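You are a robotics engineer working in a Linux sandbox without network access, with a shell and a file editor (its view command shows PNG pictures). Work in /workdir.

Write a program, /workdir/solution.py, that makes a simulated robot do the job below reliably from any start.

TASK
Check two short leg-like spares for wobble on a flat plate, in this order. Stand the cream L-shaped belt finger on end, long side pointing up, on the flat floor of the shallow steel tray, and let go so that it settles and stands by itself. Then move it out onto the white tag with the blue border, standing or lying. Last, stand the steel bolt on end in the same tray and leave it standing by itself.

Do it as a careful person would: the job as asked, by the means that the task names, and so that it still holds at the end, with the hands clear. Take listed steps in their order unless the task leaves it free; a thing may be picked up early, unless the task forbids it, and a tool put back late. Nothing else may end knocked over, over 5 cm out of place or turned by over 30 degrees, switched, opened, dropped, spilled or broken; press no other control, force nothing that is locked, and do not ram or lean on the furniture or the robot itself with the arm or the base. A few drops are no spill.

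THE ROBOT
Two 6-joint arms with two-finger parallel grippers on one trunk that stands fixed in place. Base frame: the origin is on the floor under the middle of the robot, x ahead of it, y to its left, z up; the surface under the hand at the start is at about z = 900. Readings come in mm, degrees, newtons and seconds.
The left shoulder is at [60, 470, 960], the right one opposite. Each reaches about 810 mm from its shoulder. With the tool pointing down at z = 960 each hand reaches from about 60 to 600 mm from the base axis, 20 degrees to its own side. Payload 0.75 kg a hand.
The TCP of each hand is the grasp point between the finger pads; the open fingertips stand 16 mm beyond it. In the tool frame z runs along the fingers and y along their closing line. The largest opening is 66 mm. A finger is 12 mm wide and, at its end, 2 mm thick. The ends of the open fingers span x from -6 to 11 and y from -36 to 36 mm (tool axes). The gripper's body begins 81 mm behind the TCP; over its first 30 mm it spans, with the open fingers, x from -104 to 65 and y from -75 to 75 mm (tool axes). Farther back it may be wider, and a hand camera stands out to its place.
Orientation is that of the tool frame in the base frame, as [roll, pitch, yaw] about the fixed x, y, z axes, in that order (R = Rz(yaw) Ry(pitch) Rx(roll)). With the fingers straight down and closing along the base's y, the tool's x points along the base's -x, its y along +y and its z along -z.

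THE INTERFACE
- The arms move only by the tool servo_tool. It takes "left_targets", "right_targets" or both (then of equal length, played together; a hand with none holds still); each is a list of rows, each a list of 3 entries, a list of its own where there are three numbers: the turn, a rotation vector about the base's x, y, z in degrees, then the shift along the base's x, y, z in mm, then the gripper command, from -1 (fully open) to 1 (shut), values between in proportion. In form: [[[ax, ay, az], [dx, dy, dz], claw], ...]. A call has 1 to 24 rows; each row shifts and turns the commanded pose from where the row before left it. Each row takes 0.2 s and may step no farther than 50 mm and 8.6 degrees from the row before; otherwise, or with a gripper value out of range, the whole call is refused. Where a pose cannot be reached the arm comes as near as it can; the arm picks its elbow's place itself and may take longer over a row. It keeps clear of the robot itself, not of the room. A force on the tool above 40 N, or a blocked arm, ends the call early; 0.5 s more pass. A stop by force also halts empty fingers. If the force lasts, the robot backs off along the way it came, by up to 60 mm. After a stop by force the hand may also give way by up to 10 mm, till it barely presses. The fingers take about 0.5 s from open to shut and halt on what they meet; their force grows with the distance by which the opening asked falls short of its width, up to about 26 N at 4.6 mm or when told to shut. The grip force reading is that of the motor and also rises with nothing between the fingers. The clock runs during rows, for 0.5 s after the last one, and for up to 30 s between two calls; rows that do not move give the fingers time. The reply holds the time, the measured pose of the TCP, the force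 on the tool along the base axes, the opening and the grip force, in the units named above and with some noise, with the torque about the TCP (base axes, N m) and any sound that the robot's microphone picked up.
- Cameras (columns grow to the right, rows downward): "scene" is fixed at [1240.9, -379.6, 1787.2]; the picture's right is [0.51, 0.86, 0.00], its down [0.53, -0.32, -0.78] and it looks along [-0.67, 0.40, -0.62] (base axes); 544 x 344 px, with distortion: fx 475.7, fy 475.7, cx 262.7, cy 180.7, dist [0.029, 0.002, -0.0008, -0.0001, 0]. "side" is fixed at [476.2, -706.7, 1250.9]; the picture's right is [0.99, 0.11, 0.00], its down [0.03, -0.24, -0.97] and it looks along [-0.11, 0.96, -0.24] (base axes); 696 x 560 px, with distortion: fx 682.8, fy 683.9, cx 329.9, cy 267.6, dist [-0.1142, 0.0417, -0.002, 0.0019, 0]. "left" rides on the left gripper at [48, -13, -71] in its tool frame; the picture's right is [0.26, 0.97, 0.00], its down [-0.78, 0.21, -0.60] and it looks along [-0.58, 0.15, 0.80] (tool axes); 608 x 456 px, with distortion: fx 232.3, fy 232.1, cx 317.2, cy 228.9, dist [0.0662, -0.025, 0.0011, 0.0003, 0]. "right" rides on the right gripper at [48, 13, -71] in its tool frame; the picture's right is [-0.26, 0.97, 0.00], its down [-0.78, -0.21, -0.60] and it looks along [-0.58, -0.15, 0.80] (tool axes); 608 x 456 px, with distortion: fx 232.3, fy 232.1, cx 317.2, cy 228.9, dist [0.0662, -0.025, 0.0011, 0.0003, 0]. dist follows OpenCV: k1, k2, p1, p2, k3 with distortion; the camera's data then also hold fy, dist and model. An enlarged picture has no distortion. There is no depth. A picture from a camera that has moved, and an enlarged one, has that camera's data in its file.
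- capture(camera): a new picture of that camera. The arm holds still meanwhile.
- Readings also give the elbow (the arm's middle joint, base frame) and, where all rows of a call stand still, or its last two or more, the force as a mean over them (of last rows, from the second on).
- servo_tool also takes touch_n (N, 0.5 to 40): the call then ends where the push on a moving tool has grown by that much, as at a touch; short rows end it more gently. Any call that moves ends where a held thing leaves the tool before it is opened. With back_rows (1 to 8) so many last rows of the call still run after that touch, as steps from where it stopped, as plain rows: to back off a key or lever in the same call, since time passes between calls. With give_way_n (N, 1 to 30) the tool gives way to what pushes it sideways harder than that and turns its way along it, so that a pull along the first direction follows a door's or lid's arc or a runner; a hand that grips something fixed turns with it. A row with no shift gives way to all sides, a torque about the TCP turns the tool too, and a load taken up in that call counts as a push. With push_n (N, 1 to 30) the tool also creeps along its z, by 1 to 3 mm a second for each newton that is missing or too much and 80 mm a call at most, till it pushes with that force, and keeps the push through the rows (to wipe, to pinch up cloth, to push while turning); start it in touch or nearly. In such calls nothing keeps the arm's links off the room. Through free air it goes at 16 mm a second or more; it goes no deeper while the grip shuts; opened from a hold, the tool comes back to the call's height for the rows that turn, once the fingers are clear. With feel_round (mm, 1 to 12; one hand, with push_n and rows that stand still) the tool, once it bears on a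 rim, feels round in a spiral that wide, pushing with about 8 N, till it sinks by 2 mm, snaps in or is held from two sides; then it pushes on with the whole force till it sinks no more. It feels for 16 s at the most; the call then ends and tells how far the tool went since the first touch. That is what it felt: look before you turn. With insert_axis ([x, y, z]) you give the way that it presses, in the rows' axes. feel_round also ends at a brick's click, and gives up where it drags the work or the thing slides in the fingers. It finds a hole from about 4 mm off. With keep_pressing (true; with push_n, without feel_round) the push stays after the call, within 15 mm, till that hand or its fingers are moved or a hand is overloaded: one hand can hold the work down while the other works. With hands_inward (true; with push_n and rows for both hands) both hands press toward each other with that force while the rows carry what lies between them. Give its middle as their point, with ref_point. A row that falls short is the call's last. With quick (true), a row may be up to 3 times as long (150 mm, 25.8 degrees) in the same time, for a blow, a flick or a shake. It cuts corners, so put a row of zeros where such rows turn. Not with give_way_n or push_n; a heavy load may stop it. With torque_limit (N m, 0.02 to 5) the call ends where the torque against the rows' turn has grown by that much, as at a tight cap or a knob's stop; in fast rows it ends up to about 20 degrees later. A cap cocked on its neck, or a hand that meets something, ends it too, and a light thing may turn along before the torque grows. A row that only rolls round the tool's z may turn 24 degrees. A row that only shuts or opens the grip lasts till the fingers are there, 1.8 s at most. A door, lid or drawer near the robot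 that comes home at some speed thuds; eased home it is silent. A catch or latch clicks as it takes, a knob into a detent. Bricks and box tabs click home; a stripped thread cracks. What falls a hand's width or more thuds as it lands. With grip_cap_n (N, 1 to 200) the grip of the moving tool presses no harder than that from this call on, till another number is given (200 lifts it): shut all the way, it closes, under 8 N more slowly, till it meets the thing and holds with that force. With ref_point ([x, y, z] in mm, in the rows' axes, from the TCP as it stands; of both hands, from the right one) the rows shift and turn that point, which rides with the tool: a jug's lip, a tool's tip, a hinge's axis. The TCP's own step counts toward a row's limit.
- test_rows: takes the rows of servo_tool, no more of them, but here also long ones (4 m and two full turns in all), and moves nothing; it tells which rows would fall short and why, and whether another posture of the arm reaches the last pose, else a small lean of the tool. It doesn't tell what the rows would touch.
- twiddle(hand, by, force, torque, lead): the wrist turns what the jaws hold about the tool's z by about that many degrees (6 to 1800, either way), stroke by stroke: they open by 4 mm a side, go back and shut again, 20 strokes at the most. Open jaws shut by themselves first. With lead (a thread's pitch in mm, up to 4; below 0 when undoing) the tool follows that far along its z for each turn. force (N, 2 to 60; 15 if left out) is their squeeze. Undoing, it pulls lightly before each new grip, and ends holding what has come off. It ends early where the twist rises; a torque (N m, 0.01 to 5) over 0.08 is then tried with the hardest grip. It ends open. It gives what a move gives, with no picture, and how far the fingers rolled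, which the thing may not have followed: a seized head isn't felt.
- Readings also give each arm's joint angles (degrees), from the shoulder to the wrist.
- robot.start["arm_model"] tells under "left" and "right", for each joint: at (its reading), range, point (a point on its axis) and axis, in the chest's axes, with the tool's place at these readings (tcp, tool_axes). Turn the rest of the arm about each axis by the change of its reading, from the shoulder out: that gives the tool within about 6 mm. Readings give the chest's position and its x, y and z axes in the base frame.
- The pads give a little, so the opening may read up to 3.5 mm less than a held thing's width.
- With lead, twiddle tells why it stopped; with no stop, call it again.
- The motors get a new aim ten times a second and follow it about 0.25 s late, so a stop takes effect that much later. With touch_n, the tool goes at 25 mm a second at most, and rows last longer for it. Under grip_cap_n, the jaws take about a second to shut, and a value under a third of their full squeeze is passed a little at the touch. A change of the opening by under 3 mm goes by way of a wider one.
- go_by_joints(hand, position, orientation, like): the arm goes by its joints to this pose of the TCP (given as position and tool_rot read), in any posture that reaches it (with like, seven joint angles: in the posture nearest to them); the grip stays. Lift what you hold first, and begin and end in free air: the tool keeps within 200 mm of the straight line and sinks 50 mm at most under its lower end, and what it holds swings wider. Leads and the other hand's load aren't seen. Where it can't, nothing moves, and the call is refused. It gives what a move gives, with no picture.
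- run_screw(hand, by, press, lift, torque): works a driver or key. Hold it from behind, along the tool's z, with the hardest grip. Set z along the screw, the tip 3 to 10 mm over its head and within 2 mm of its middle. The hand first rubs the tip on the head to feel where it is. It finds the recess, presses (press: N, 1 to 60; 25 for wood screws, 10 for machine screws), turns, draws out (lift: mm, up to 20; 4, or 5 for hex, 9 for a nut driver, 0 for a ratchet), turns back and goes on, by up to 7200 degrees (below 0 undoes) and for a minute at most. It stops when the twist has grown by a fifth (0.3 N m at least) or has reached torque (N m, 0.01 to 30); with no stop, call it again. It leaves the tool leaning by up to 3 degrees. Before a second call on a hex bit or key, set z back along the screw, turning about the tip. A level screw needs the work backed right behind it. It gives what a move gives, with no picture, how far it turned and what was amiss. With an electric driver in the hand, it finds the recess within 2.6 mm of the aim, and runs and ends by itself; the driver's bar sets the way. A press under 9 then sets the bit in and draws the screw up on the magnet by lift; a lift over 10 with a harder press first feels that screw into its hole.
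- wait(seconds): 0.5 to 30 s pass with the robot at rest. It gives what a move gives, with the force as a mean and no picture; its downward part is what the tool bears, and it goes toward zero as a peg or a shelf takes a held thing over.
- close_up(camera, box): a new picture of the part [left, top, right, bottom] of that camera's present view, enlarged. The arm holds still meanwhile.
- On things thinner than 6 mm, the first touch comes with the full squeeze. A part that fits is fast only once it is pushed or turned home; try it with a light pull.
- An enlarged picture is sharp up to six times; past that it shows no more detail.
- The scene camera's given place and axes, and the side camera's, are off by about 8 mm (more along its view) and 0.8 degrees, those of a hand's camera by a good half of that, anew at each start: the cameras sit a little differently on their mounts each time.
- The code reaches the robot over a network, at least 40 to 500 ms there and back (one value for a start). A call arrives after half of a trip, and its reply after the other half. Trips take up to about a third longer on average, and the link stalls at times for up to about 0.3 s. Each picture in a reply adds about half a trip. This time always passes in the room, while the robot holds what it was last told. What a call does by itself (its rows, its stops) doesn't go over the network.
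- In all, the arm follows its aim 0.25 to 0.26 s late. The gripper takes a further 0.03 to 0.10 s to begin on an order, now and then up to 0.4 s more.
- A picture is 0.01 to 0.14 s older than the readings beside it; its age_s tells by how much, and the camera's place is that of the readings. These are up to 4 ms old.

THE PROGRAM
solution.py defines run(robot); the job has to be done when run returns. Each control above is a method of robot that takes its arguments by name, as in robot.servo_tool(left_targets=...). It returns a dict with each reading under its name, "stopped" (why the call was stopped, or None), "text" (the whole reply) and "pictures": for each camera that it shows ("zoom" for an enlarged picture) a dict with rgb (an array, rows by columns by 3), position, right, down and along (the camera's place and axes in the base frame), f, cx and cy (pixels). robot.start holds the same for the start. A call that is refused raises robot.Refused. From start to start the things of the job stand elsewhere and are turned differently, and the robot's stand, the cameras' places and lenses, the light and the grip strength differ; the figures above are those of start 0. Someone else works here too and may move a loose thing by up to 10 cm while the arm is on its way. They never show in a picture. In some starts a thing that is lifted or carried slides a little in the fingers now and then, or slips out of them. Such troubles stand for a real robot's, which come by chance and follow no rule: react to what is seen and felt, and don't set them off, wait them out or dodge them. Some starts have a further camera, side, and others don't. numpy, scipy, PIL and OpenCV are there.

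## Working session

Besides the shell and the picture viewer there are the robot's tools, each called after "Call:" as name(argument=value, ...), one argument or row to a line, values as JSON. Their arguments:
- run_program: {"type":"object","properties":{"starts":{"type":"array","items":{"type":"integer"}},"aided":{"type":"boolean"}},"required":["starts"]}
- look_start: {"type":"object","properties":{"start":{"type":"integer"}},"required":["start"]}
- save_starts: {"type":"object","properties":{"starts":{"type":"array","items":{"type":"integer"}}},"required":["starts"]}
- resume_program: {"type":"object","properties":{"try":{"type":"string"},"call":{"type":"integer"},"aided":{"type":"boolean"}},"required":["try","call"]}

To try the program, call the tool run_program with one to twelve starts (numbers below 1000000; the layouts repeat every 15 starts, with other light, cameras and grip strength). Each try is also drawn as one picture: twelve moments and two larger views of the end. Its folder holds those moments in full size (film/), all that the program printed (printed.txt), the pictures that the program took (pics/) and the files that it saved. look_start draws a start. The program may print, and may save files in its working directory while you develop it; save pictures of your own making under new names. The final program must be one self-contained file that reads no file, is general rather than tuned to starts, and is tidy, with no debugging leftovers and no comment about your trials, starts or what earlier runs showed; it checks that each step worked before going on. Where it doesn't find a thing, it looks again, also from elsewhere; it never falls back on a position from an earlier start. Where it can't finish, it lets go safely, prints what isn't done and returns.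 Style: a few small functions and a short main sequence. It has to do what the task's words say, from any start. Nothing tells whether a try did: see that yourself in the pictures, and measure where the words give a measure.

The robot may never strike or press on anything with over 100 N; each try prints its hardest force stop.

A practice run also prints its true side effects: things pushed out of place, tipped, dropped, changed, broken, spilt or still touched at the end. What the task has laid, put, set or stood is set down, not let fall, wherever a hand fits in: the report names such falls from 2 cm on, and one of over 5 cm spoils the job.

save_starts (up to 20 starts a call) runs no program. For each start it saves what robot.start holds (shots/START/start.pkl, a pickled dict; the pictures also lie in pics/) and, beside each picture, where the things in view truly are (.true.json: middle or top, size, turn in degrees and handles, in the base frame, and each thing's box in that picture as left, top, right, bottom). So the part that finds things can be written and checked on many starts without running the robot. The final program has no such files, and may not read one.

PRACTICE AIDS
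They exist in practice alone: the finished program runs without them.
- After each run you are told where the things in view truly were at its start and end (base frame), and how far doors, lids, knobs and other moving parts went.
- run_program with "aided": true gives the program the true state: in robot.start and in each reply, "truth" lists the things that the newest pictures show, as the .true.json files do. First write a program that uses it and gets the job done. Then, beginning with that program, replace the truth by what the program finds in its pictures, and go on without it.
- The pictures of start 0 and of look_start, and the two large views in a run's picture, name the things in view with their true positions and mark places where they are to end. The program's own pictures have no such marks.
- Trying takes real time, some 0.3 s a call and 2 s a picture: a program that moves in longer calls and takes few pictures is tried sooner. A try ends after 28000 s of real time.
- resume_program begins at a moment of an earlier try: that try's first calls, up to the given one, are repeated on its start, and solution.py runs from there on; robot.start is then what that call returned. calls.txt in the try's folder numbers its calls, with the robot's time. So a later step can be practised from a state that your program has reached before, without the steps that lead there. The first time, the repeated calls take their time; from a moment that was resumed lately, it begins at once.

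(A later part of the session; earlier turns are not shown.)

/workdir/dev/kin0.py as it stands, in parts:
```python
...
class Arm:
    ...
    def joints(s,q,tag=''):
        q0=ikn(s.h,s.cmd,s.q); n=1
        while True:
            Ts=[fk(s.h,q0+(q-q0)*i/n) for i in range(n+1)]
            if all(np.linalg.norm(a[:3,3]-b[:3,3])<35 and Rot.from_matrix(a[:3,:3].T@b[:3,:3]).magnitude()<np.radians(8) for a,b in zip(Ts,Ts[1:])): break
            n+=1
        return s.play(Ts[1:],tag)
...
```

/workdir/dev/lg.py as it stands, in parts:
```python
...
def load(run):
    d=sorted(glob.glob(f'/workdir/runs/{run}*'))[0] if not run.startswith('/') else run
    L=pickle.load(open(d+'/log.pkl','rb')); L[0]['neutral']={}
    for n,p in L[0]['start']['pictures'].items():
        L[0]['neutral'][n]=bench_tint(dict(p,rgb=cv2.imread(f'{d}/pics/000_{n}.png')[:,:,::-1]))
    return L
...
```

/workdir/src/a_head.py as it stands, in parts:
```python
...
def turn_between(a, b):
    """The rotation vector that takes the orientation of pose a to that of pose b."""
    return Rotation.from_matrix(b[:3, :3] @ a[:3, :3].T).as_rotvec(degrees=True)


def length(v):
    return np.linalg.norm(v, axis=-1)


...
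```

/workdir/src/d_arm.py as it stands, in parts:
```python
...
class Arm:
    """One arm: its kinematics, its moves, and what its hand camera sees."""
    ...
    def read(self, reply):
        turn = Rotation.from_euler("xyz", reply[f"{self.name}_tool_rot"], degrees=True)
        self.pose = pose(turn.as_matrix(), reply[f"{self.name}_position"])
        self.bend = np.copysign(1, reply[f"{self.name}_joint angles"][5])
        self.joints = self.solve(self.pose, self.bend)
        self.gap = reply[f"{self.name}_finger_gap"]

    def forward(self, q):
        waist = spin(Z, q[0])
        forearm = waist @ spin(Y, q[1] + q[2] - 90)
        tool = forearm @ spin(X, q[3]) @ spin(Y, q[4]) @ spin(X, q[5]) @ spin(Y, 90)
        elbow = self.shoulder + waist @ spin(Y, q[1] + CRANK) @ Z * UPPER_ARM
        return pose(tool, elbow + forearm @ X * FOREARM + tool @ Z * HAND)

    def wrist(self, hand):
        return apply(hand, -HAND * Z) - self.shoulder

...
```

View /workdir/runs/011_start2/film.png

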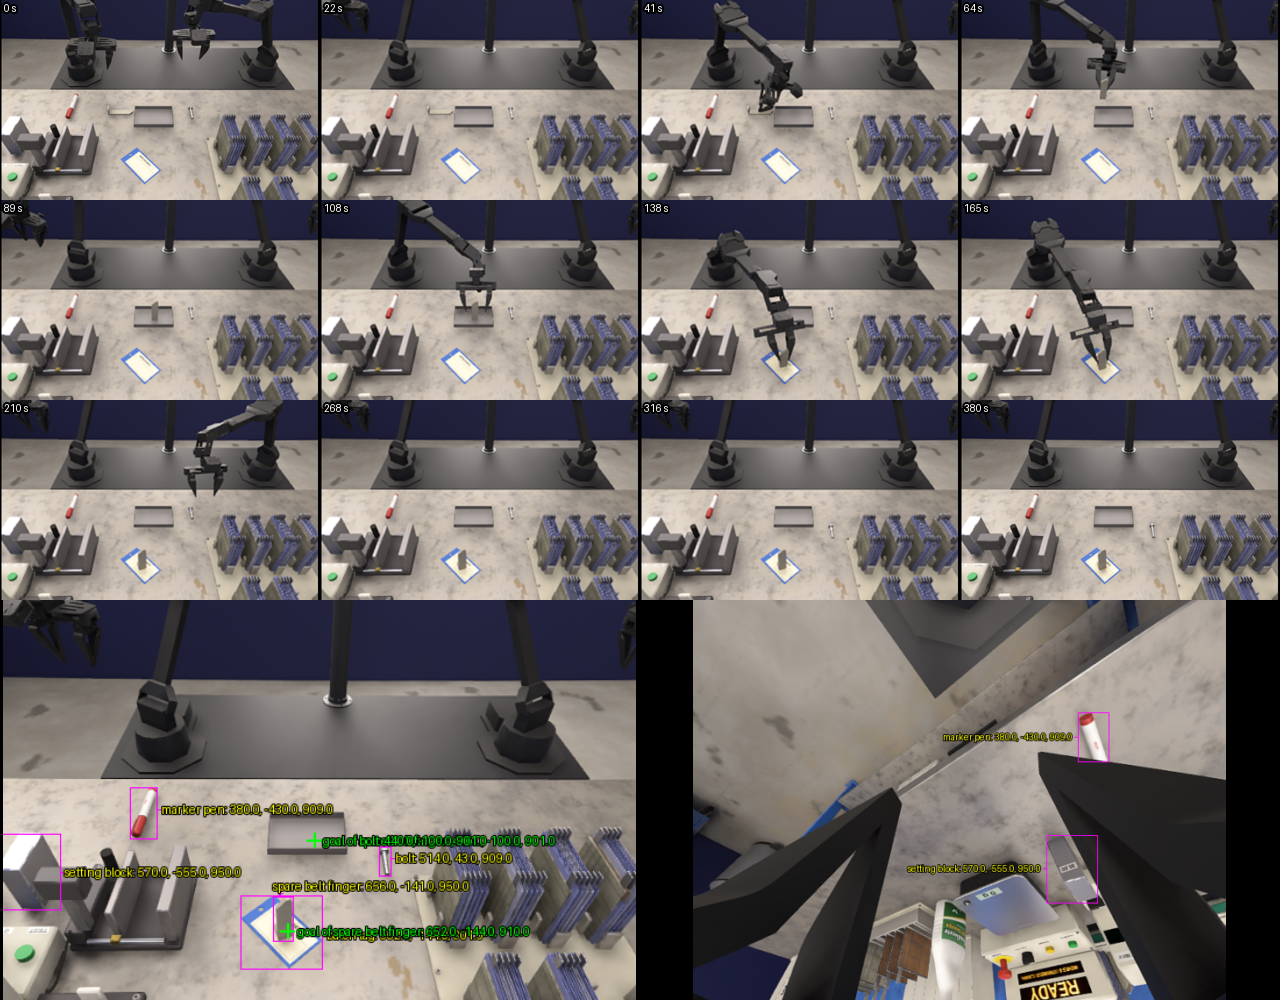

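```bash
cd /workdir && sed -n 82,96p runs/011_start2/printed.txt | cut -c1-330; grep -n "jaws reach" runs/011_start2/printed.txt | cut -c1-120; python3 - <<'EOF'
import sys; sys.path.insert(0,'dev')
from lg import *
L=load('011_start2')
for i,e in enumerate(L):
    if e['kind']=='servo_tool' and 110<e['t']<166:
        r=e['reply']; rows=e['args']['right_targets']; 
        print(i,'%.1f'%e['t'],len(rows),np.sum([x[1] for x in rows],0).round(0),np.array(r['right_position']).round(0),'F',np.array(r['right_contact_force']).round(0),np.array(r['right_joint angles']).round(0),'STOP' if r['stopped'] else '')
EOF
```

```text
[116.6]  travel right [ 608.4 -165.2 1001.4] err [-0.2  2.2  1.9] [ 0.5 -0.2 -0. ] q [ 32.1  26.6  76.5 -19.1  30.5  26. ] 0.1s
[116.6]  glide [ 608.4 -165.2 1001.4] err [-0.2  2.2  1.9] [ 0.5 -0.2 -0. ]
[116.6]   fit #100 belt finger reach 8 0.66 0.66 0.66 [ 613.3 -162.8  944.8] z[ 0.   -0.01  1.  ] x[-0.94 -0.34 -0.  ] 0.3s
[116.6]  held [3.4 0.1 6.2] pitch 48.6 side 0.0 gap 22.8
[116.6]   fit #102 tag reach 50 0.44 0.44 0.44 [ 663.  -126.4  903.9] z[0.04 0.04 1.  ] x[-0.74 -0.67  0.06] 0.4s
[116.6]  spot tag moved [21.2 29.6  2.9] [-1.8  1.7 -1. ]
[120.4]  glide [ 673.4 -122.2  991.6] err [-1.8 -1.1 -0.6] [0.1 0.2 0.2]
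[120.4]   fit #105 belt finger reach 8 0.64 0.64 0.64 [ 676.9 -122.4  935.8] z[0.06 0.04 1.  ] x[-0.95 -0.31  0.07] 0.3s
[120.4]  held [ 1.3 -0.2  6.8] pitch 48.8 side 0.1 gap 22.8
Setback: the right arm was stopped: stopped in row 6 (right hand): the force on the tool passed its limit at 40 N (the readings are from after the stop); the commanded pose is now the measured one.
[124.8]  glide [ 675.1 -121.9  986.4] err [0. 0. 0.] [0. 0. 0.]
[124.8]   fit #110 belt finger reach 8 0.66 0.66 0.65 [ 677.7 -122.3  929.4] z[0.05 0.04 1.  ] x[-0.94 -0.33  0.06] 0.4s
[124.8]  held [3.4 0.  6.4] pitch 48.5 side 0.0 gap 22.8
[124.8] GOAL True [ 655.9 -150.9  901. ] z[0. 0. 1.] x[-0.94 -0.34  0.  ] cost 0.0 0.0s
Setback: the right arm was stopped: stopped in row 5 (right hand): the force on the tool passed its limit at 40 N (the readings are from after the stop); the commanded pose is now the measured one.
30:[ 37.3]   fit #43 jaws reach 16 0.92 0.92 0.92 [-0.8 -2.6 -8.9] z[-0. -0.  1.] x[ 1. -0.  0.] 0.4s
144:[190.6]   fit #166 jaws reach 16 0.30 0.30 0.29 [-7.  -3.2 21.6] z[-0.  0.  1.] x[1. 0. 0.] 0.5s
154:[212.5]   fit #179 jaws reach 16 0.30 0.30 0.29 [-4.5 -2.2 15.7] z[-0.  0.  1.] x[ 1. -0.  0.] 0.3s
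164:[234.9]   fit #192 jaws reach 16 0.31 0.31 0.30 [-0.9 -0.7  6.8] z[0. 0. 1.] x[ 1. -0. -0.] 0.4s
174:[257.0]   fit #205 jaws reach 16 0.31 0.30 0.30 [-6.3 -3.  20.2] z[-0.  0.  1.] x[1. 0. 0.] 0.5s
184:[280.9]   fit #218 jaws reach 16 0.43 0.34 0.33 [ 1.  -0.2  3.1] z[-0. -0.  1.] x[ 1.   -0.01  0.  ] 0.3s
96 111.8 8 [-1. -2. 59.] [445. -86. 991.] F [ -0.  -2. -11.] [ 58.  21.   0.  88. -52.  53.  84.] 
99 116.6 18 [166. -78. -10.] [ 608. -165. 1001.] F [-19. -10.  -4.] [ 32.  27.   0.  76. -19.  30.  26.] 
104 120.4 11 [63. 45. -8.] [ 673. -122.  992.] F [-32. -21.  -8.] [ 33.  51.   0.  33. -14.  53.  18.] 
107 122.5 6 [ 2. -4.  6.] [ 675. -122.  986.] F [-32. -21.  -7.] [ 33.  51.   0.  35. -14.  51.  19.] STOPTraceback (most recent call last):
  File "<stdin>", line 6, in <module>
KeyError: 'right_targets'
```

```bash
cd /workdir && python3 - <<'EOF'
import sys; sys.path.insert(0,'dev')
from lg import *
import glob
for run in ('011_start2','011_start0','009'):
    L=load(run); print(run)
    for i,e in enumerate(L):
        if e['kind']=='servo_tool':
            n='right' if 'right_targets' in e['args'] else 'left'
            r=e['reply']; rows=e['args'][n+'_targets']; F=np.array(r[n+'_contact_force'])
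            if length(F)>21 or r['stopped']: print(i,n[0],'%.1f'%e['t'],len(rows),np.sum([x[1] for x in rows],0).round(0),np.array(r[n+'_position']).round(0),'F',F.round(0),np.array(r[n+'_joint angles']).round(0)[[1,3,5]],'STOP' if r['stopped'] else '','push' if 'push_n' in e['args'] else '')
EOF
python3 dev/lg.py 011_start2 166 43 102 282 274 218
```

```text
011_start2
42 r 37.3 4 [-13.  -3.  20.] [ 397. -238.  994.] F [17. 15.  2.] [ 22.  76. 100.]  
47 r 40.8 9 [ 21.  27. -57.] [ 411. -216.  952.] F [-15. -14.  -3.] [29. 73. 96.]  
50 r 43.1 6 [-0. -5. -9.] [ 412. -219.  928.] F [17. 17.  0.] [26. 81. 86.]  
52 r 47.2 7 [0. 0. 0.] [ 412. -218.  916.] F [13. 13. 11.] [26. 83. 83.]  push
99 r 116.6 18 [166. -78. -10.] [ 608. -165. 1001.] F [-19. -10.  -4.] [27. 76. 30.]  
104 r 120.4 11 [63. 45. -8.] [ 673. -122.  992.] F [-32. -21.  -8.] [51. 33. 53.]  
107 r 122.5 6 [ 2. -4.  6.] [ 675. -122.  986.] F [-32. -21.  -7.] [51. 35. 51.] STOP 
109 r 124.8 3 [0. 0. 0.] [ 675. -122.  986.] F [-25. -16.  -6.] [51. 35. 51.]  
112 r 127.0 10 [-68. -45.   6.] [ 672. -125.  970.] F [-29. -19.  -5.] [50. 40. 48.] STOP 
114 r 129.4 3 [0. 0. 0.] [ 672. -125.  971.] F [-29. -19.  -5.] [50. 39. 49.]  
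115 r 130.6 3 [-1.  1.  4.] [ 671. -124.  974.] F [-32. -20.  -6.] [51. 36. 52.]  
118 r 132.8 15 [-69. -37.  23.] [ 670. -124.  980.] F [-30. -19.  -7.] [50. 36. 52.] STOP 
120 r 135.3 3 [0. 0. 0.] [ 670. -124.  981.] F [-26. -16.  -5.] [50. 36. 52.]  
123 r 137.3 11 [-67. -39.  10.] [ 666. -128.  973.] F [-31. -20.  -6.] [49. 40. 51.] STOP 
125 r 139.7 3 [0. 0. 0.] [ 666. -128.  974.] F [-26. -16.  -5.] [49. 40. 51.]  
126 r 140.9 3 [-1.  1.  4.] [ 666. -128.  977.] F [-31. -20.  -6.] [50. 37. 53.]  
129 r 142.9 10 [-58. -45.  17.] [ 664. -133.  971.] F [-30. -20.  -7.] [48. 42. 50.] STOP 
131 r 145.2 3 [0. 0. 0.] [ 664. -133.  971.] F [-27. -19.  -5.] [48. 42. 50.]  
132 r 146.4 3 [-1.  1.  7.] [ 664. -132.  978.] F [-31. -21.  -6.] [48. 40. 52.]  
135 r 149.8 10 [-57. -38.  17.] [ 608. -165.  974.] F [22. 14. -0.] [29. 78. 29.]  
141 r 155.0 11 [ 57.  38. -17.] [ 658. -137. 1000.] F [-26. -16.  -6.] [39. 56. 36.]  
152 r 169.5 13 [-59. -24.  67.] [ 604. -155. 1003.] F [20. 14. -1.] [27. 77. 29.]  
165 l 190.6 3 [-8. -2.  0.] [378.  39. 984.] F [-9. 19. -5.] [28. 68. 74.]  
190 l 233.9 6 [-33. -56. -21.] [382.  42. 983.] F [-9. 19. -4.] [28. 68. 73.]  
204 l 257.0 2 [-5. -0.  3.] [379.  40. 986.] F [-10.  18.  -6.] [28. 67. 74.]  
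269 l 341.7 10 [ -32. -104.  -88.] [483.  31. 985.] F [-19.  26.  -9.] [47. 35. 83.]  
273 l 345.8 7 [ 26.  16. -16.] [501.  44. 955.] F [ 22. -28.   3.] [45. 44. 75.]  
276 l 348.7 7 [ 18.   2. -45.] [517.  48. 932.] F [-23.  24.  -5.] [52. 35. 79.]  
277 l 350.6 7 [0. 0. 0.] [518.  46. 918.] F [ 13. -17.  14.] [52. 38. 76.]  push
278 l 352.7 7 [0. 0. 0.] [518.  46. 918.] F [ 13. -17.  16.] [51. 39. 76.]  push
279 l 354.7 7 [0. 0. 0.] [519.  46. 918.] F [  8. -14.  16.] [51. 39. 75.]  push
281 l 357.3 5 [-2. -0. 25.] [514.  48. 930.] F [-22.  24.  -5.] [53. 34. 81.]  
286 l 360.2 3 [0. 0. 0.] [515.  48. 930.] F [-18.  21.  -5.] [53. 33. 81.]  
011_start0
36 l 33.9 24 [ 302. -454.  -98.] [ 499.  107. 1045.] F [-22.  15. -10.] [32. 50. 80.]  
37 l 36.6 10 [ -61. -136.  -55.] [437. -30. 990.] F [-19.  21.  -5.] [44. 40. 74.]  
38 l 37.8 3 [-4.  3.  0.] [434. -28. 991.] F [-24.  26.  -9.] [46. 37. 78.]  
43 l 40.4 3 [0. 0. 0.] [434. -28. 992.] F [-19.  21.  -7.] [46. 36. 78.]  
52 l 60.9 10 [ -54. -144.  -53.] [418.  -2. 988.] F [-20.  17.  -4.] [36. 59. 69.]  
64 l 81.5 24 [ 267. -467. -103.] [ 458.   97. 1045.] F [-21.  15. -10.] [29. 54. 83.]  
65 l 84.2 10 [ -73. -131.  -53.] [388. -38. 991.] F [-20.  25.  -7.] [43. 42. 79.]  
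66 l 85.9 5 [-7.  3. 22.] [383. -38. 991.] F [ 24. -29.   6.] [42. 44. 78.]  
69 l 88.8 7 [-24.  11. -43.] [357. -26. 952.] F [ 19. -23.   2.] [35. 64. 66.]  
79 l 106.3 24 [37. 97. 52.] [ 394.   68. 1004.] F [ 13. -20.   2.] [19. 80. 62.]  
120 l 163.8 21 [198.  83. -15.] [651. 184. 999.] F [-18.  11.  -1.] [34. 72. 34.]  
126 l 168.2 6 [39.  4. -8.] [688. 198. 992.] F [-22.  14.  -2.] [40. 61. 35.]  
136 l 182.4 13 [-68.   5.  61.] [625. 196. 989.] F [ 19. -12.  -4.] [29. 82. 33.]  
152 l 211.5 7 [-23.  11. -37.] [433. 254. 956.] F [ 18. -11.   3.] [17. 88. 76.]  
169 l 244.8 4 [-1. -2. -4.] [428. 238. 948.] F [ 18. -12.   2.] [16. 90. 73.]  
009
50 l 41.9 24 [ 306. -458. -116.] [ 501.  106. 1029.] F [-23.  16.  -9.] [34. 49. 81.]  
51 l 44.6 10 [ -65. -137.  -58.] [436. -31. 971.] F [-23.  26.  -6.] [46. 39. 75.]  
57 l 50.0 8 [-21.  16. -51.] [414. -12. 952.] F [ 20. -21.   1.] [34. 67. 56.]  
60 l 53.3 10 [ -6.  -7. -54.] [408. -17. 916.] F [-15.  17.  -2.] [41. 59. 64.]  
68 l 69.3 24 [-1. 75. 61.] [ 413.   49. 1009.] F [ 15. -20.   2.] [23. 71. 63.]  
110 l 130.1 24 [203.  88. -20.] [658. 192. 988.] F [-23.  12.  -4.] [36. 63. 39.]  
111 l 130.9 1 [1. 1. 0.] [659. 193. 988.] F [-23.  12.  -3.] [36. 62. 39.]  
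117 l 136.3 8 [ 29.  -2. -41.] [684. 195. 984.] F [-29.  14.  -5.] [43. 49. 46.]  
120 l 138.5 5 [ 0. -3.  4.] [689. 192. 968.] F [ 25. -13.   2.] [43. 53. 40.]  
121 l 139.6 2 [-2.  4.  1.] [687. 194. 962.] F [ 28. -16.  -0.] [43. 55. 39.]  
122 l 141.6 7 [0. 0. 0.] [686. 195. 953.] F [ 27. -14.   3.] [43. 58. 36.]  push
123 l 143.7 7 [0. 0. 0.] [687. 194. 952.] F [ 20. -12.   9.] [42. 60. 33.]  push
124 l 145.8 7 [0. 0. 0.] [687. 194. 952.] F [ 21. -12.   9.] [42. 60. 32.]  push
129 l 152.8 13 [-60.  10.  70.] [630. 204. 999.] F [ 21. -11.  -2.] [28. 75. 34.]  
153 l 185.8 8 [-23.  13. -49.] [434. 254. 950.] F [ 19. -11.   2.] [20. 85. 80.]  
168 l 218.7 6 [ 3.  8. 18.] [437. 240. 963.] F [ 19. -12.   2.] [18. 85. 77.]  
```

```bash
cd /workdir && cat > dev/t11.py <<'EOF'
import sys; sys.path.insert(0,'/workdir/dev')
from lg import *
exec(open('/workdir/src/d_arm.py').read())
class Fk:
    def __init__(s,st): s.start=st
def jac(arm,q):
    T=arm.forward(q); J=[]
    for k in range(6):
        T2=arm.forward(q+np.eye(6)[k]*0.01); J.append(np.r_[(T2[:3,3]-T[:3,3])/1000/np.radians(.01),turn_between(T,T2)/.01])
    return np.array(J).T
if __name__=='__main__':
  for d in sorted(sum([glob.glob('/workdir/runs/'+a) for a in sys.argv[1:]],[])):
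    L=pickle.load(open(d+'/log.pkl','rb'))
    for n,sd in (('left',1),('right',-1)):
        arm=Arm(Fk(L[0]['start']),n,sd); R=[]
        for e in L:
            if e['kind']=='servo_tool' and n+'_targets' in e['args'] and 'push_n' not in e['args']:
                r=e['reply']; arm.read(r); w=np.r_[r[n+'_contact_force'],r[n+'_moment']]
                R.append(np.r_[arm.joints[2],length(w[:3]),jac(arm,arm.joints).T@w,length(arm.wrist(arm.pose))])
        if not R: continue
        R=np.array(R); o=''
        for lo,hi in ((85,180),(70,85),(60,70),(50,60),(42,50),(0,42)):
            m=(R[:,0]>=lo)&(R[:,0]<hi)
            if m.any(): o+=' | e>%d F%2.0f s%.1f e%.1f'%(lo,R[m,1].max(),np.abs(R[m,3]).max(),np.abs(R[m,4]).max())
        print(d.split('/')[-1],n[0],o)
EOF
python3 dev/t11.py '009*' '01[01]*'
```

```text
009_start0 l  | e>85 F20 s5.1 e6.3 | e>70 F25 s4.1 e6.2 | e>60 F29 s3.0 e6.6 | e>50 F32 s8.6 e8.3 | e>42 F33 s3.5 e7.5 | e>0 F35 s5.0 e7.7
009_start0 r  | e>85 F12 s0.1 e3.4
010_start17 l  | e>85 F14 s0.1 e3.7
010_start17 r  | e>85 F14 s0.1 e3.9
010_start18 l  | e>85 F14 s0.5 e3.4
010_start18 r  | e>85 F12 s0.3 e3.1
010_start20 l  | e>85 F14 s0.2 e3.8
010_start20 r  | e>85 F12 s0.1 e3.5
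010_start23 l  | e>85 F14 s0.2 e3.8
010_start23 r  | e>85 F12 s0.1 e3.2
010_start27 l  | e>85 F12 s0.1 e3.4
010_start27 r  | e>85 F11 s0.1 e3.1
010_start29 l  | e>85 F11 s0.0 e3.2
010_start29 r  | e>85 F11 s0.0 e3.1
011_start0 l  | e>85 F22 s5.4 e6.4 | e>70 F24 s3.7 e5.7 | e>60 F30 s5.6 e6.9 | e>50 F29 s3.4 e7.5 | e>42 F38 s3.7 e7.6 | e>0 F36 s4.1 e7.7
011_start0 r  | e>85 F12 s0.5 e3.4
011_start2 l  | e>85 F14 s0.5 e4.0 | e>70 F20 s4.2 e6.1 | e>60 F22 s2.6 e6.2 | e>42 F36 s1.9 e7.2 | e>0 F34 s5.5 e7.2
011_start2 r  | e>85 F19 s5.4 e5.2 | e>70 F26 s4.3 e6.2 | e>60 F 3 s0.9 e1.1 | e>50 F31 s4.3 e6.9 | e>42 F36 s4.0 e7.8 | e>0 F39 s4.2 e7.5
```

View /workdir/m.png

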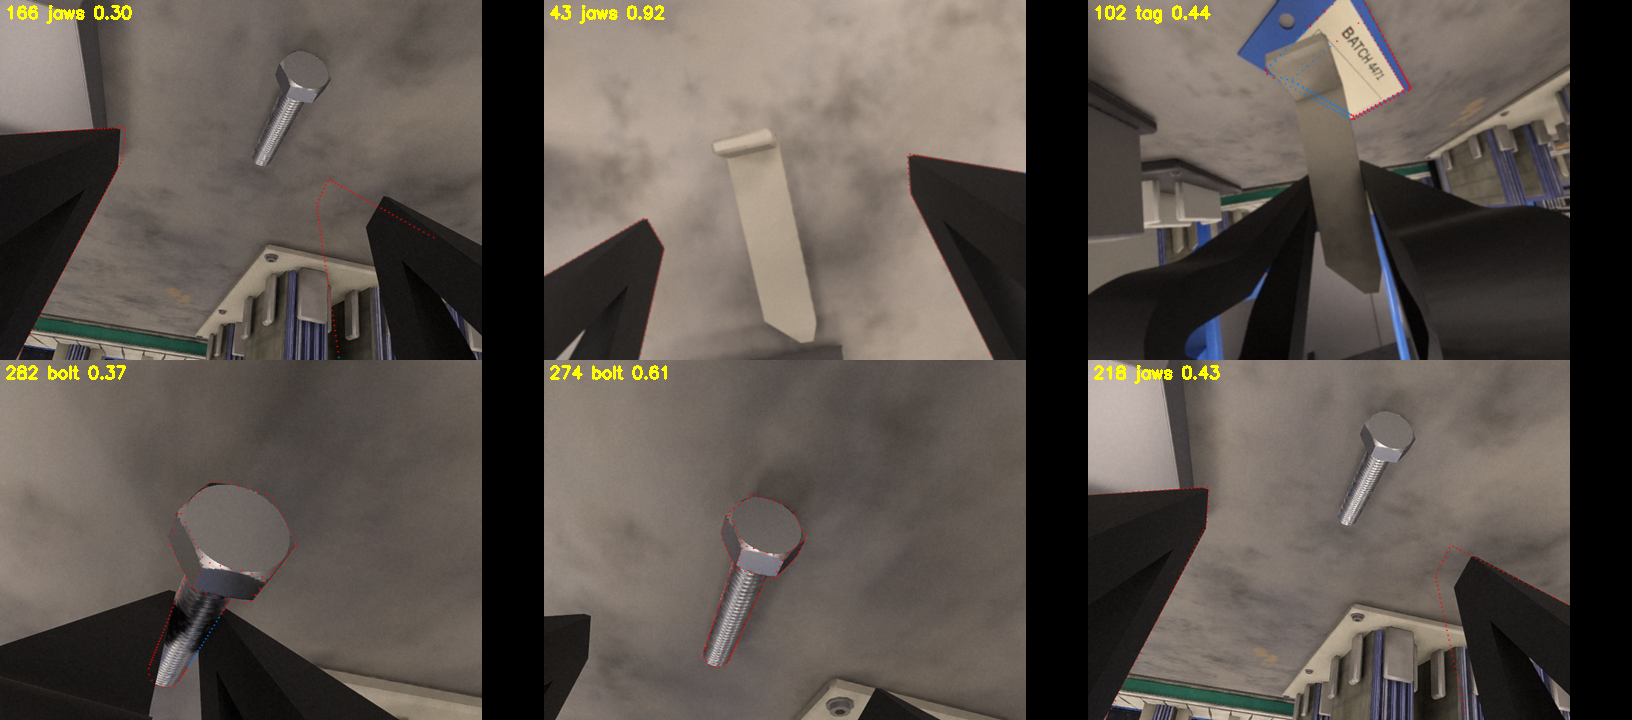

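```bash
cd /workdir && grep -E "PICK|GOAL|Setback|Not|held|touch|MAP|spot|fit #.*(bolt|tray|tag) reach ([0-9]|1[0-9]|45|50) " runs/011_start0/printed.txt | cut -c1-135 | sed -n 1,75p; python3 dev/lg.py 011_start0 263r 263 293
```

```text
[  9.8] MAP 9388 284
[  9.8] PICK belt finger left pitch 60 hand [435.5 -29.  916.9] z[-0.01 -0.48 -0.88] x[-0.01 -0.88  0.48] 0.3s
Setback: the belt finger is not where it was seen.
[ 49.9] PICK belt finger left pitch -48 hand [405.3 -51.3 934. ] z[-0.15 -0.62 -0.77] x[ 0.22  0.74 -0.63] 0.4s
Setback: the belt finger is not where it was seen.
[ 73.5] PICK belt finger left pitch 60 hand [382.3 -38.7 916.9] z[-0.12 -0.45 -0.88] x[-0.22 -0.85  0.47] 0.3s
[ 85.9]  spot belt finger moved [-24.   14.2  -1.5] [-2.6 -2.   2.6]
[ 88.8]  spot belt finger moved [-1.8 -2.8 -1.5] [2.3 0.4 1.5]
[ 96.0]  touch [356.6 -28.1 914.5] above lowest 15.2
[ 99.9]  held [ 3.6 -0.1 15.3] pitch 60.7 side -0.2 gap 23.0
[ 99.9] GOAL True [477.4  91.6 901. ] z[0. 0. 1.] x[-1.  0.  0.] cost 0.4 0.1s
[113.0]  held [ 3.6 -0.2 15.1] pitch 61.1 side -0.2 gap 23.0
[113.0]   fit #84 tray reach 50 0.62 0.62 0.62 [448.   97.  908.6] z[-0.03  0.02  1.  ] x[-1.   -0.01 -0.03] 0.8s
[113.0]  spot tray moved [-14.6   5.6   7.9] [-1.5 -1.8  0.7]
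[116.7]  held [ 3.6 -0.2 15.1] pitch 61.0 side -0.1 gap 23.0
[123.0]  touch [448.8  97.3 968.6] above lowest 18.9
[123.0]  held [ 3.6 -0.2 15.2] pitch 60.8 side -0.2 gap 23.0
[136.8] PICK belt finger left pitch 60 hand [470.7  91.2 953.6] z[ 0.87 -0.   -0.49] x[-0.49  0.   -0.87] 0.3s
[149.8]  spot belt finger moved [-16.4   4.7   9.2] [-0.4 -2.8  1.6]
[152.1]  spot belt finger moved [-0.2 -0.2 -1.5] [-0.3 -3.   1.4]
[158.1]  held [ 3.9 -0.2  4. ] pitch 60.2 side 0.0 gap 22.8
[158.1] GOAL True [708.  188.2 901. ] z[0. 0. 1.] x[-1.  0.  0.] cost 0.6 0.0s
[165.1]  held [ 3.9 -0.2  4. ] pitch 60.3 side 0.1 gap 22.8
[165.1]   fit #124 tag reach 50 0.53 0.53 0.53 [677.5 195.2 905.1] z[-0.01 -0.    1.  ] x[-0.64 -0.77 -0.  ] 0.4s
[165.1]  spot tag moved [-15.5   7.    4.3] [-0.7 -0.5  0.9]
[168.2]  held [ 3.8 -0.2  3.9] pitch 60.7 side 0.1 gap 22.8
[174.5]  touch [691.3 194.  958.1] above lowest 17.4
[174.5]  held [ 4.  -0.1  4.2] pitch 59.9 side -0.1 gap 22.8
[190.6] PICK bolt left pitch -90 hand [453.6 241.8 916.4] z[-0.04  0.   -1.  ] x[ 1.    0.01 -0.04] 1.7s
[208.8]   fit #150 bolt reach 45 0.64 0.45 0.43 [389.7 255.1 908.4] z[ 0.99  0.03 -0.09] x[ 0.09 -0.01  1.  ] 0.3s
[208.8]  spot bolt moved [-23.7  14.3  -1.7] [0.8 3.  1.6]
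[211.5]   fit #153 bolt reach 12 0.63 0.60 0.60 [388.8 253.6 905.4] z[ 1.    0.04 -0.03] x[ 0.03 -0.02  1.  ] 0.6s
[211.5]  spot bolt moved [-0.7 -1.7 -0.7] [ 1.1 -0.5  1.8]
[218.6]  touch [430.2 255.7 916.7] above lowest 18.2
[221.9]   fit #160 bolt reach 6 0.68 0.68 0.68 [388.5 256.5 943.7] z[ 1.    0.05 -0.07] x[ 0.07 -0.03  1.  ] 0.4s
[221.9]  held [ 1.9 -0.2  9.3] pitch -91.7 side -0.3 gap 8.5
[221.9] GOAL False [469.7 249.1 908.7] z[-0.96 -0.26 -0.06] x[-0.06 -0.02  1.  ] cost 0.1 1.0s
[242.7]   fit #167 bolt reach 6 0.55 0.54 0.54 [470.1 251.9 942.7] z[-0.96 -0.28 -0.02] x[-0.02  0.    1.  ] 0.4s
[242.7]  held [-2.6  0.5 12.7] pitch -90.0 side -1.4 gap 8.5
[244.8]   fit #170 bolt reach 6 0.61 0.59 0.59 [470.5 250.1 938. ] z[-0.96 -0.26 -0.07] x[-0.06 -0.02  1.  ] 0.3s
[244.8]  held [-2.9  0.6 13.3] pitch -90.3 side -1.4 gap 8.5
[251.5]  touch [426.6 233.9 917. ] above lowest 17.7
[251.5]   fit #175 bolt reach 6 0.55 0.53 0.52 [469.4 246.1 906.3] z[-0.96 -0.26 -0.05] x[-0.06  0.    1.  ] 0.3s
[251.5]  held [-2.9  0.5 13.1] pitch -90.1 side -1.4 gap 8.5
[263.8] PICK bolt left pitch 60 hand [435.7 221.3 916.5] z[ 0.57  0.12 -0.82] x[0.8  0.16 0.58] 0.3s
[278.1]   fit #188 bolt reach 45 0.70 0.70 0.70 [467.  244.  909.9] z[-0.96 -0.25 -0.09] x[-0.09 -0.03  1.  ] 0.4s
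[278.1]  spot bolt moved [-16.8  11.5  -0.2] [0.3 0.  2.9]
[280.7]   fit #191 bolt reach 12 0.71 0.71 0.71 [467.7 242.5 910.3] z[-0.97 -0.24 -0.1 ] x[-0.1   0.    0.99] 0.4s
[280.7]  spot bolt moved [ 0.6 -0.8  0.3] [-1.6 -0.6  2.4]
[293.4]  touch [423.3 229.9 918.7] above lowest 17.1
[296.7]   fit #201 bolt reach 8 0.59 0.59 0.58 [466.  243.9 942.1] z[-0.96 -0.27 -0.1 ] x[-0.11  0.01  0.99] 0.4s
[296.7]  held [-3.5  0.4 12.7] pitch 59.6 side -0.2 gap 8.5
[296.7] GOAL True [462.4  91.5 901. ] z[0. 0. 1.] x[-1.  0.  0.] cost 0.5 0.1s
[313.5]   fit #206 bolt reach 8 0.50 0.50 0.50 [411.7  91.6 941.1] z[ 0.01 -0.01  1.  ] x[-1.   -0.01  0.01] 0.4s
[313.5]  held [-3.4  0.3 12.3] pitch 59.5 side 0.1 gap 8.5
[313.5]   fit #208 tray reach 50 0.77 0.77 0.77 [447.2  97.9 908.7] z[-0.03  0.02  1.  ] x[1.   0.01 0.03] 1.0s
[313.5]  spot tray moved [-15.5   6.6   8. ] [-1.4 -1.8  0.7]
[317.4]   fit #211 bolt reach 8 0.49 0.49 0.45 [446.   95.8 939.4] z[-0.02  0.02  1.  ] x[-1.   -0.   -0.02] 0.4s
[317.4]  held [-3.   0.2 11.8] pitch 58.8 side 0.0 gap 8.5
[323.7]  touch [436.4  95.6 952.4] above lowest 19.0
[323.7]   fit #216 bolt reach 8 0.50 0.50 0.50 [448.6  94.5 908.2] z[0.   0.04 1.  ] x[-1.  0.  0.] 0.3s
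[323.7]  held [-3.3  0.3 12.2] pitch 60.1 side 0.5 gap 8.5
```

```bash
cd /workdir && sed -n 28,52p runs/011_start0/printed.txt | grep -E "fit|FOUND" | cut -c1-150
```

```text
[ 37.8]   fit #39 jaws reach 16 0.98 0.98 0.98 [2.6 1.9 0.1] z[-0.    0.01  1.  ] x[1. 0. 0.] 0.4s
[ 37.8]   fit #41 belt finger reach 45 0.03 0.03 0.03 [472.  -71.8 901.2] z[-0.1   0.99  0.03] x[-0.03 -0.04  1.  ] 0.4s
[ 49.9]   fit #47 tray reach 30 0.85 0.85 0.85 [452.4  97.6 889.5] z[ 0.   -0.01  1.  ] x[-1.    0.01  0.  ] 0.6s
[ 49.9] FOUND tray [462.4  91.5 909.7] [462.4  91.6 900.7] z[ 0.   -0.01  1.  ] x[-1.    0.01  0.  ]
[ 49.9]   fit #49 belt finger reach 30 0.52 0.52 0.52 [ 387.5 -100.4  926.2] z[0.26 0.96 0.04] x[ 0.04  0.04 -1.  ] 1.2s
[ 49.9] FOUND belt finger [404.9 -54.2 917.5] [ 391.4 -101.9  930.3] z[0.26 0.96 0.04] x[ 0.04  0.04 -1.  ]
[ 62.0]   fit #54 belt finger reach 45 0.21 0.20 0.19 [334.6 -97.  917.6] z[0.33 0.94 0.05] x[-0.04  0.07 -1.  ] 0.4s
[ 73.5]   fit #60 tray reach 30 0.85 0.85 0.85 [452.6  97.5 889.7] z[ 0.   -0.01  1.  ] x[-1.  0.  0.] 0.7s
[ 73.5] FOUND tray [462.4  91.5 909.7] [462.4  91.6 900.7] z[ 0.   -0.01  1.  ] x[-1.  0.  0.]
[ 73.5]   fit #62 belt finger reach 30 0.76 0.76 0.76 [362.4 -92.3 894.7] z[0.25 0.97 0.03] x[-0.   -0.03  1.  ] 0.9s
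[ 73.5] FOUND belt finger [380.1 -47.5 916.7] [367.7 -94.3 900.1] z[0.25 0.97 0.03] x[-0.   -0.03  1.  ]
[ 85.9]   fit #67 belt finger reach 45 0.58 0.58 0.58 [346.4 -81.3 900.3] z[ 0.21  0.98 -0.  ] x[-0.04  0.01  1.  ] 0.5s
[ 88.8]   fit #70 belt finger reach 12 0.61 0.61 0.61 [343.4 -83.  895.2] z[0.23 0.97 0.07] x[ 0.   -0.07  1.  ] 0.6s
```

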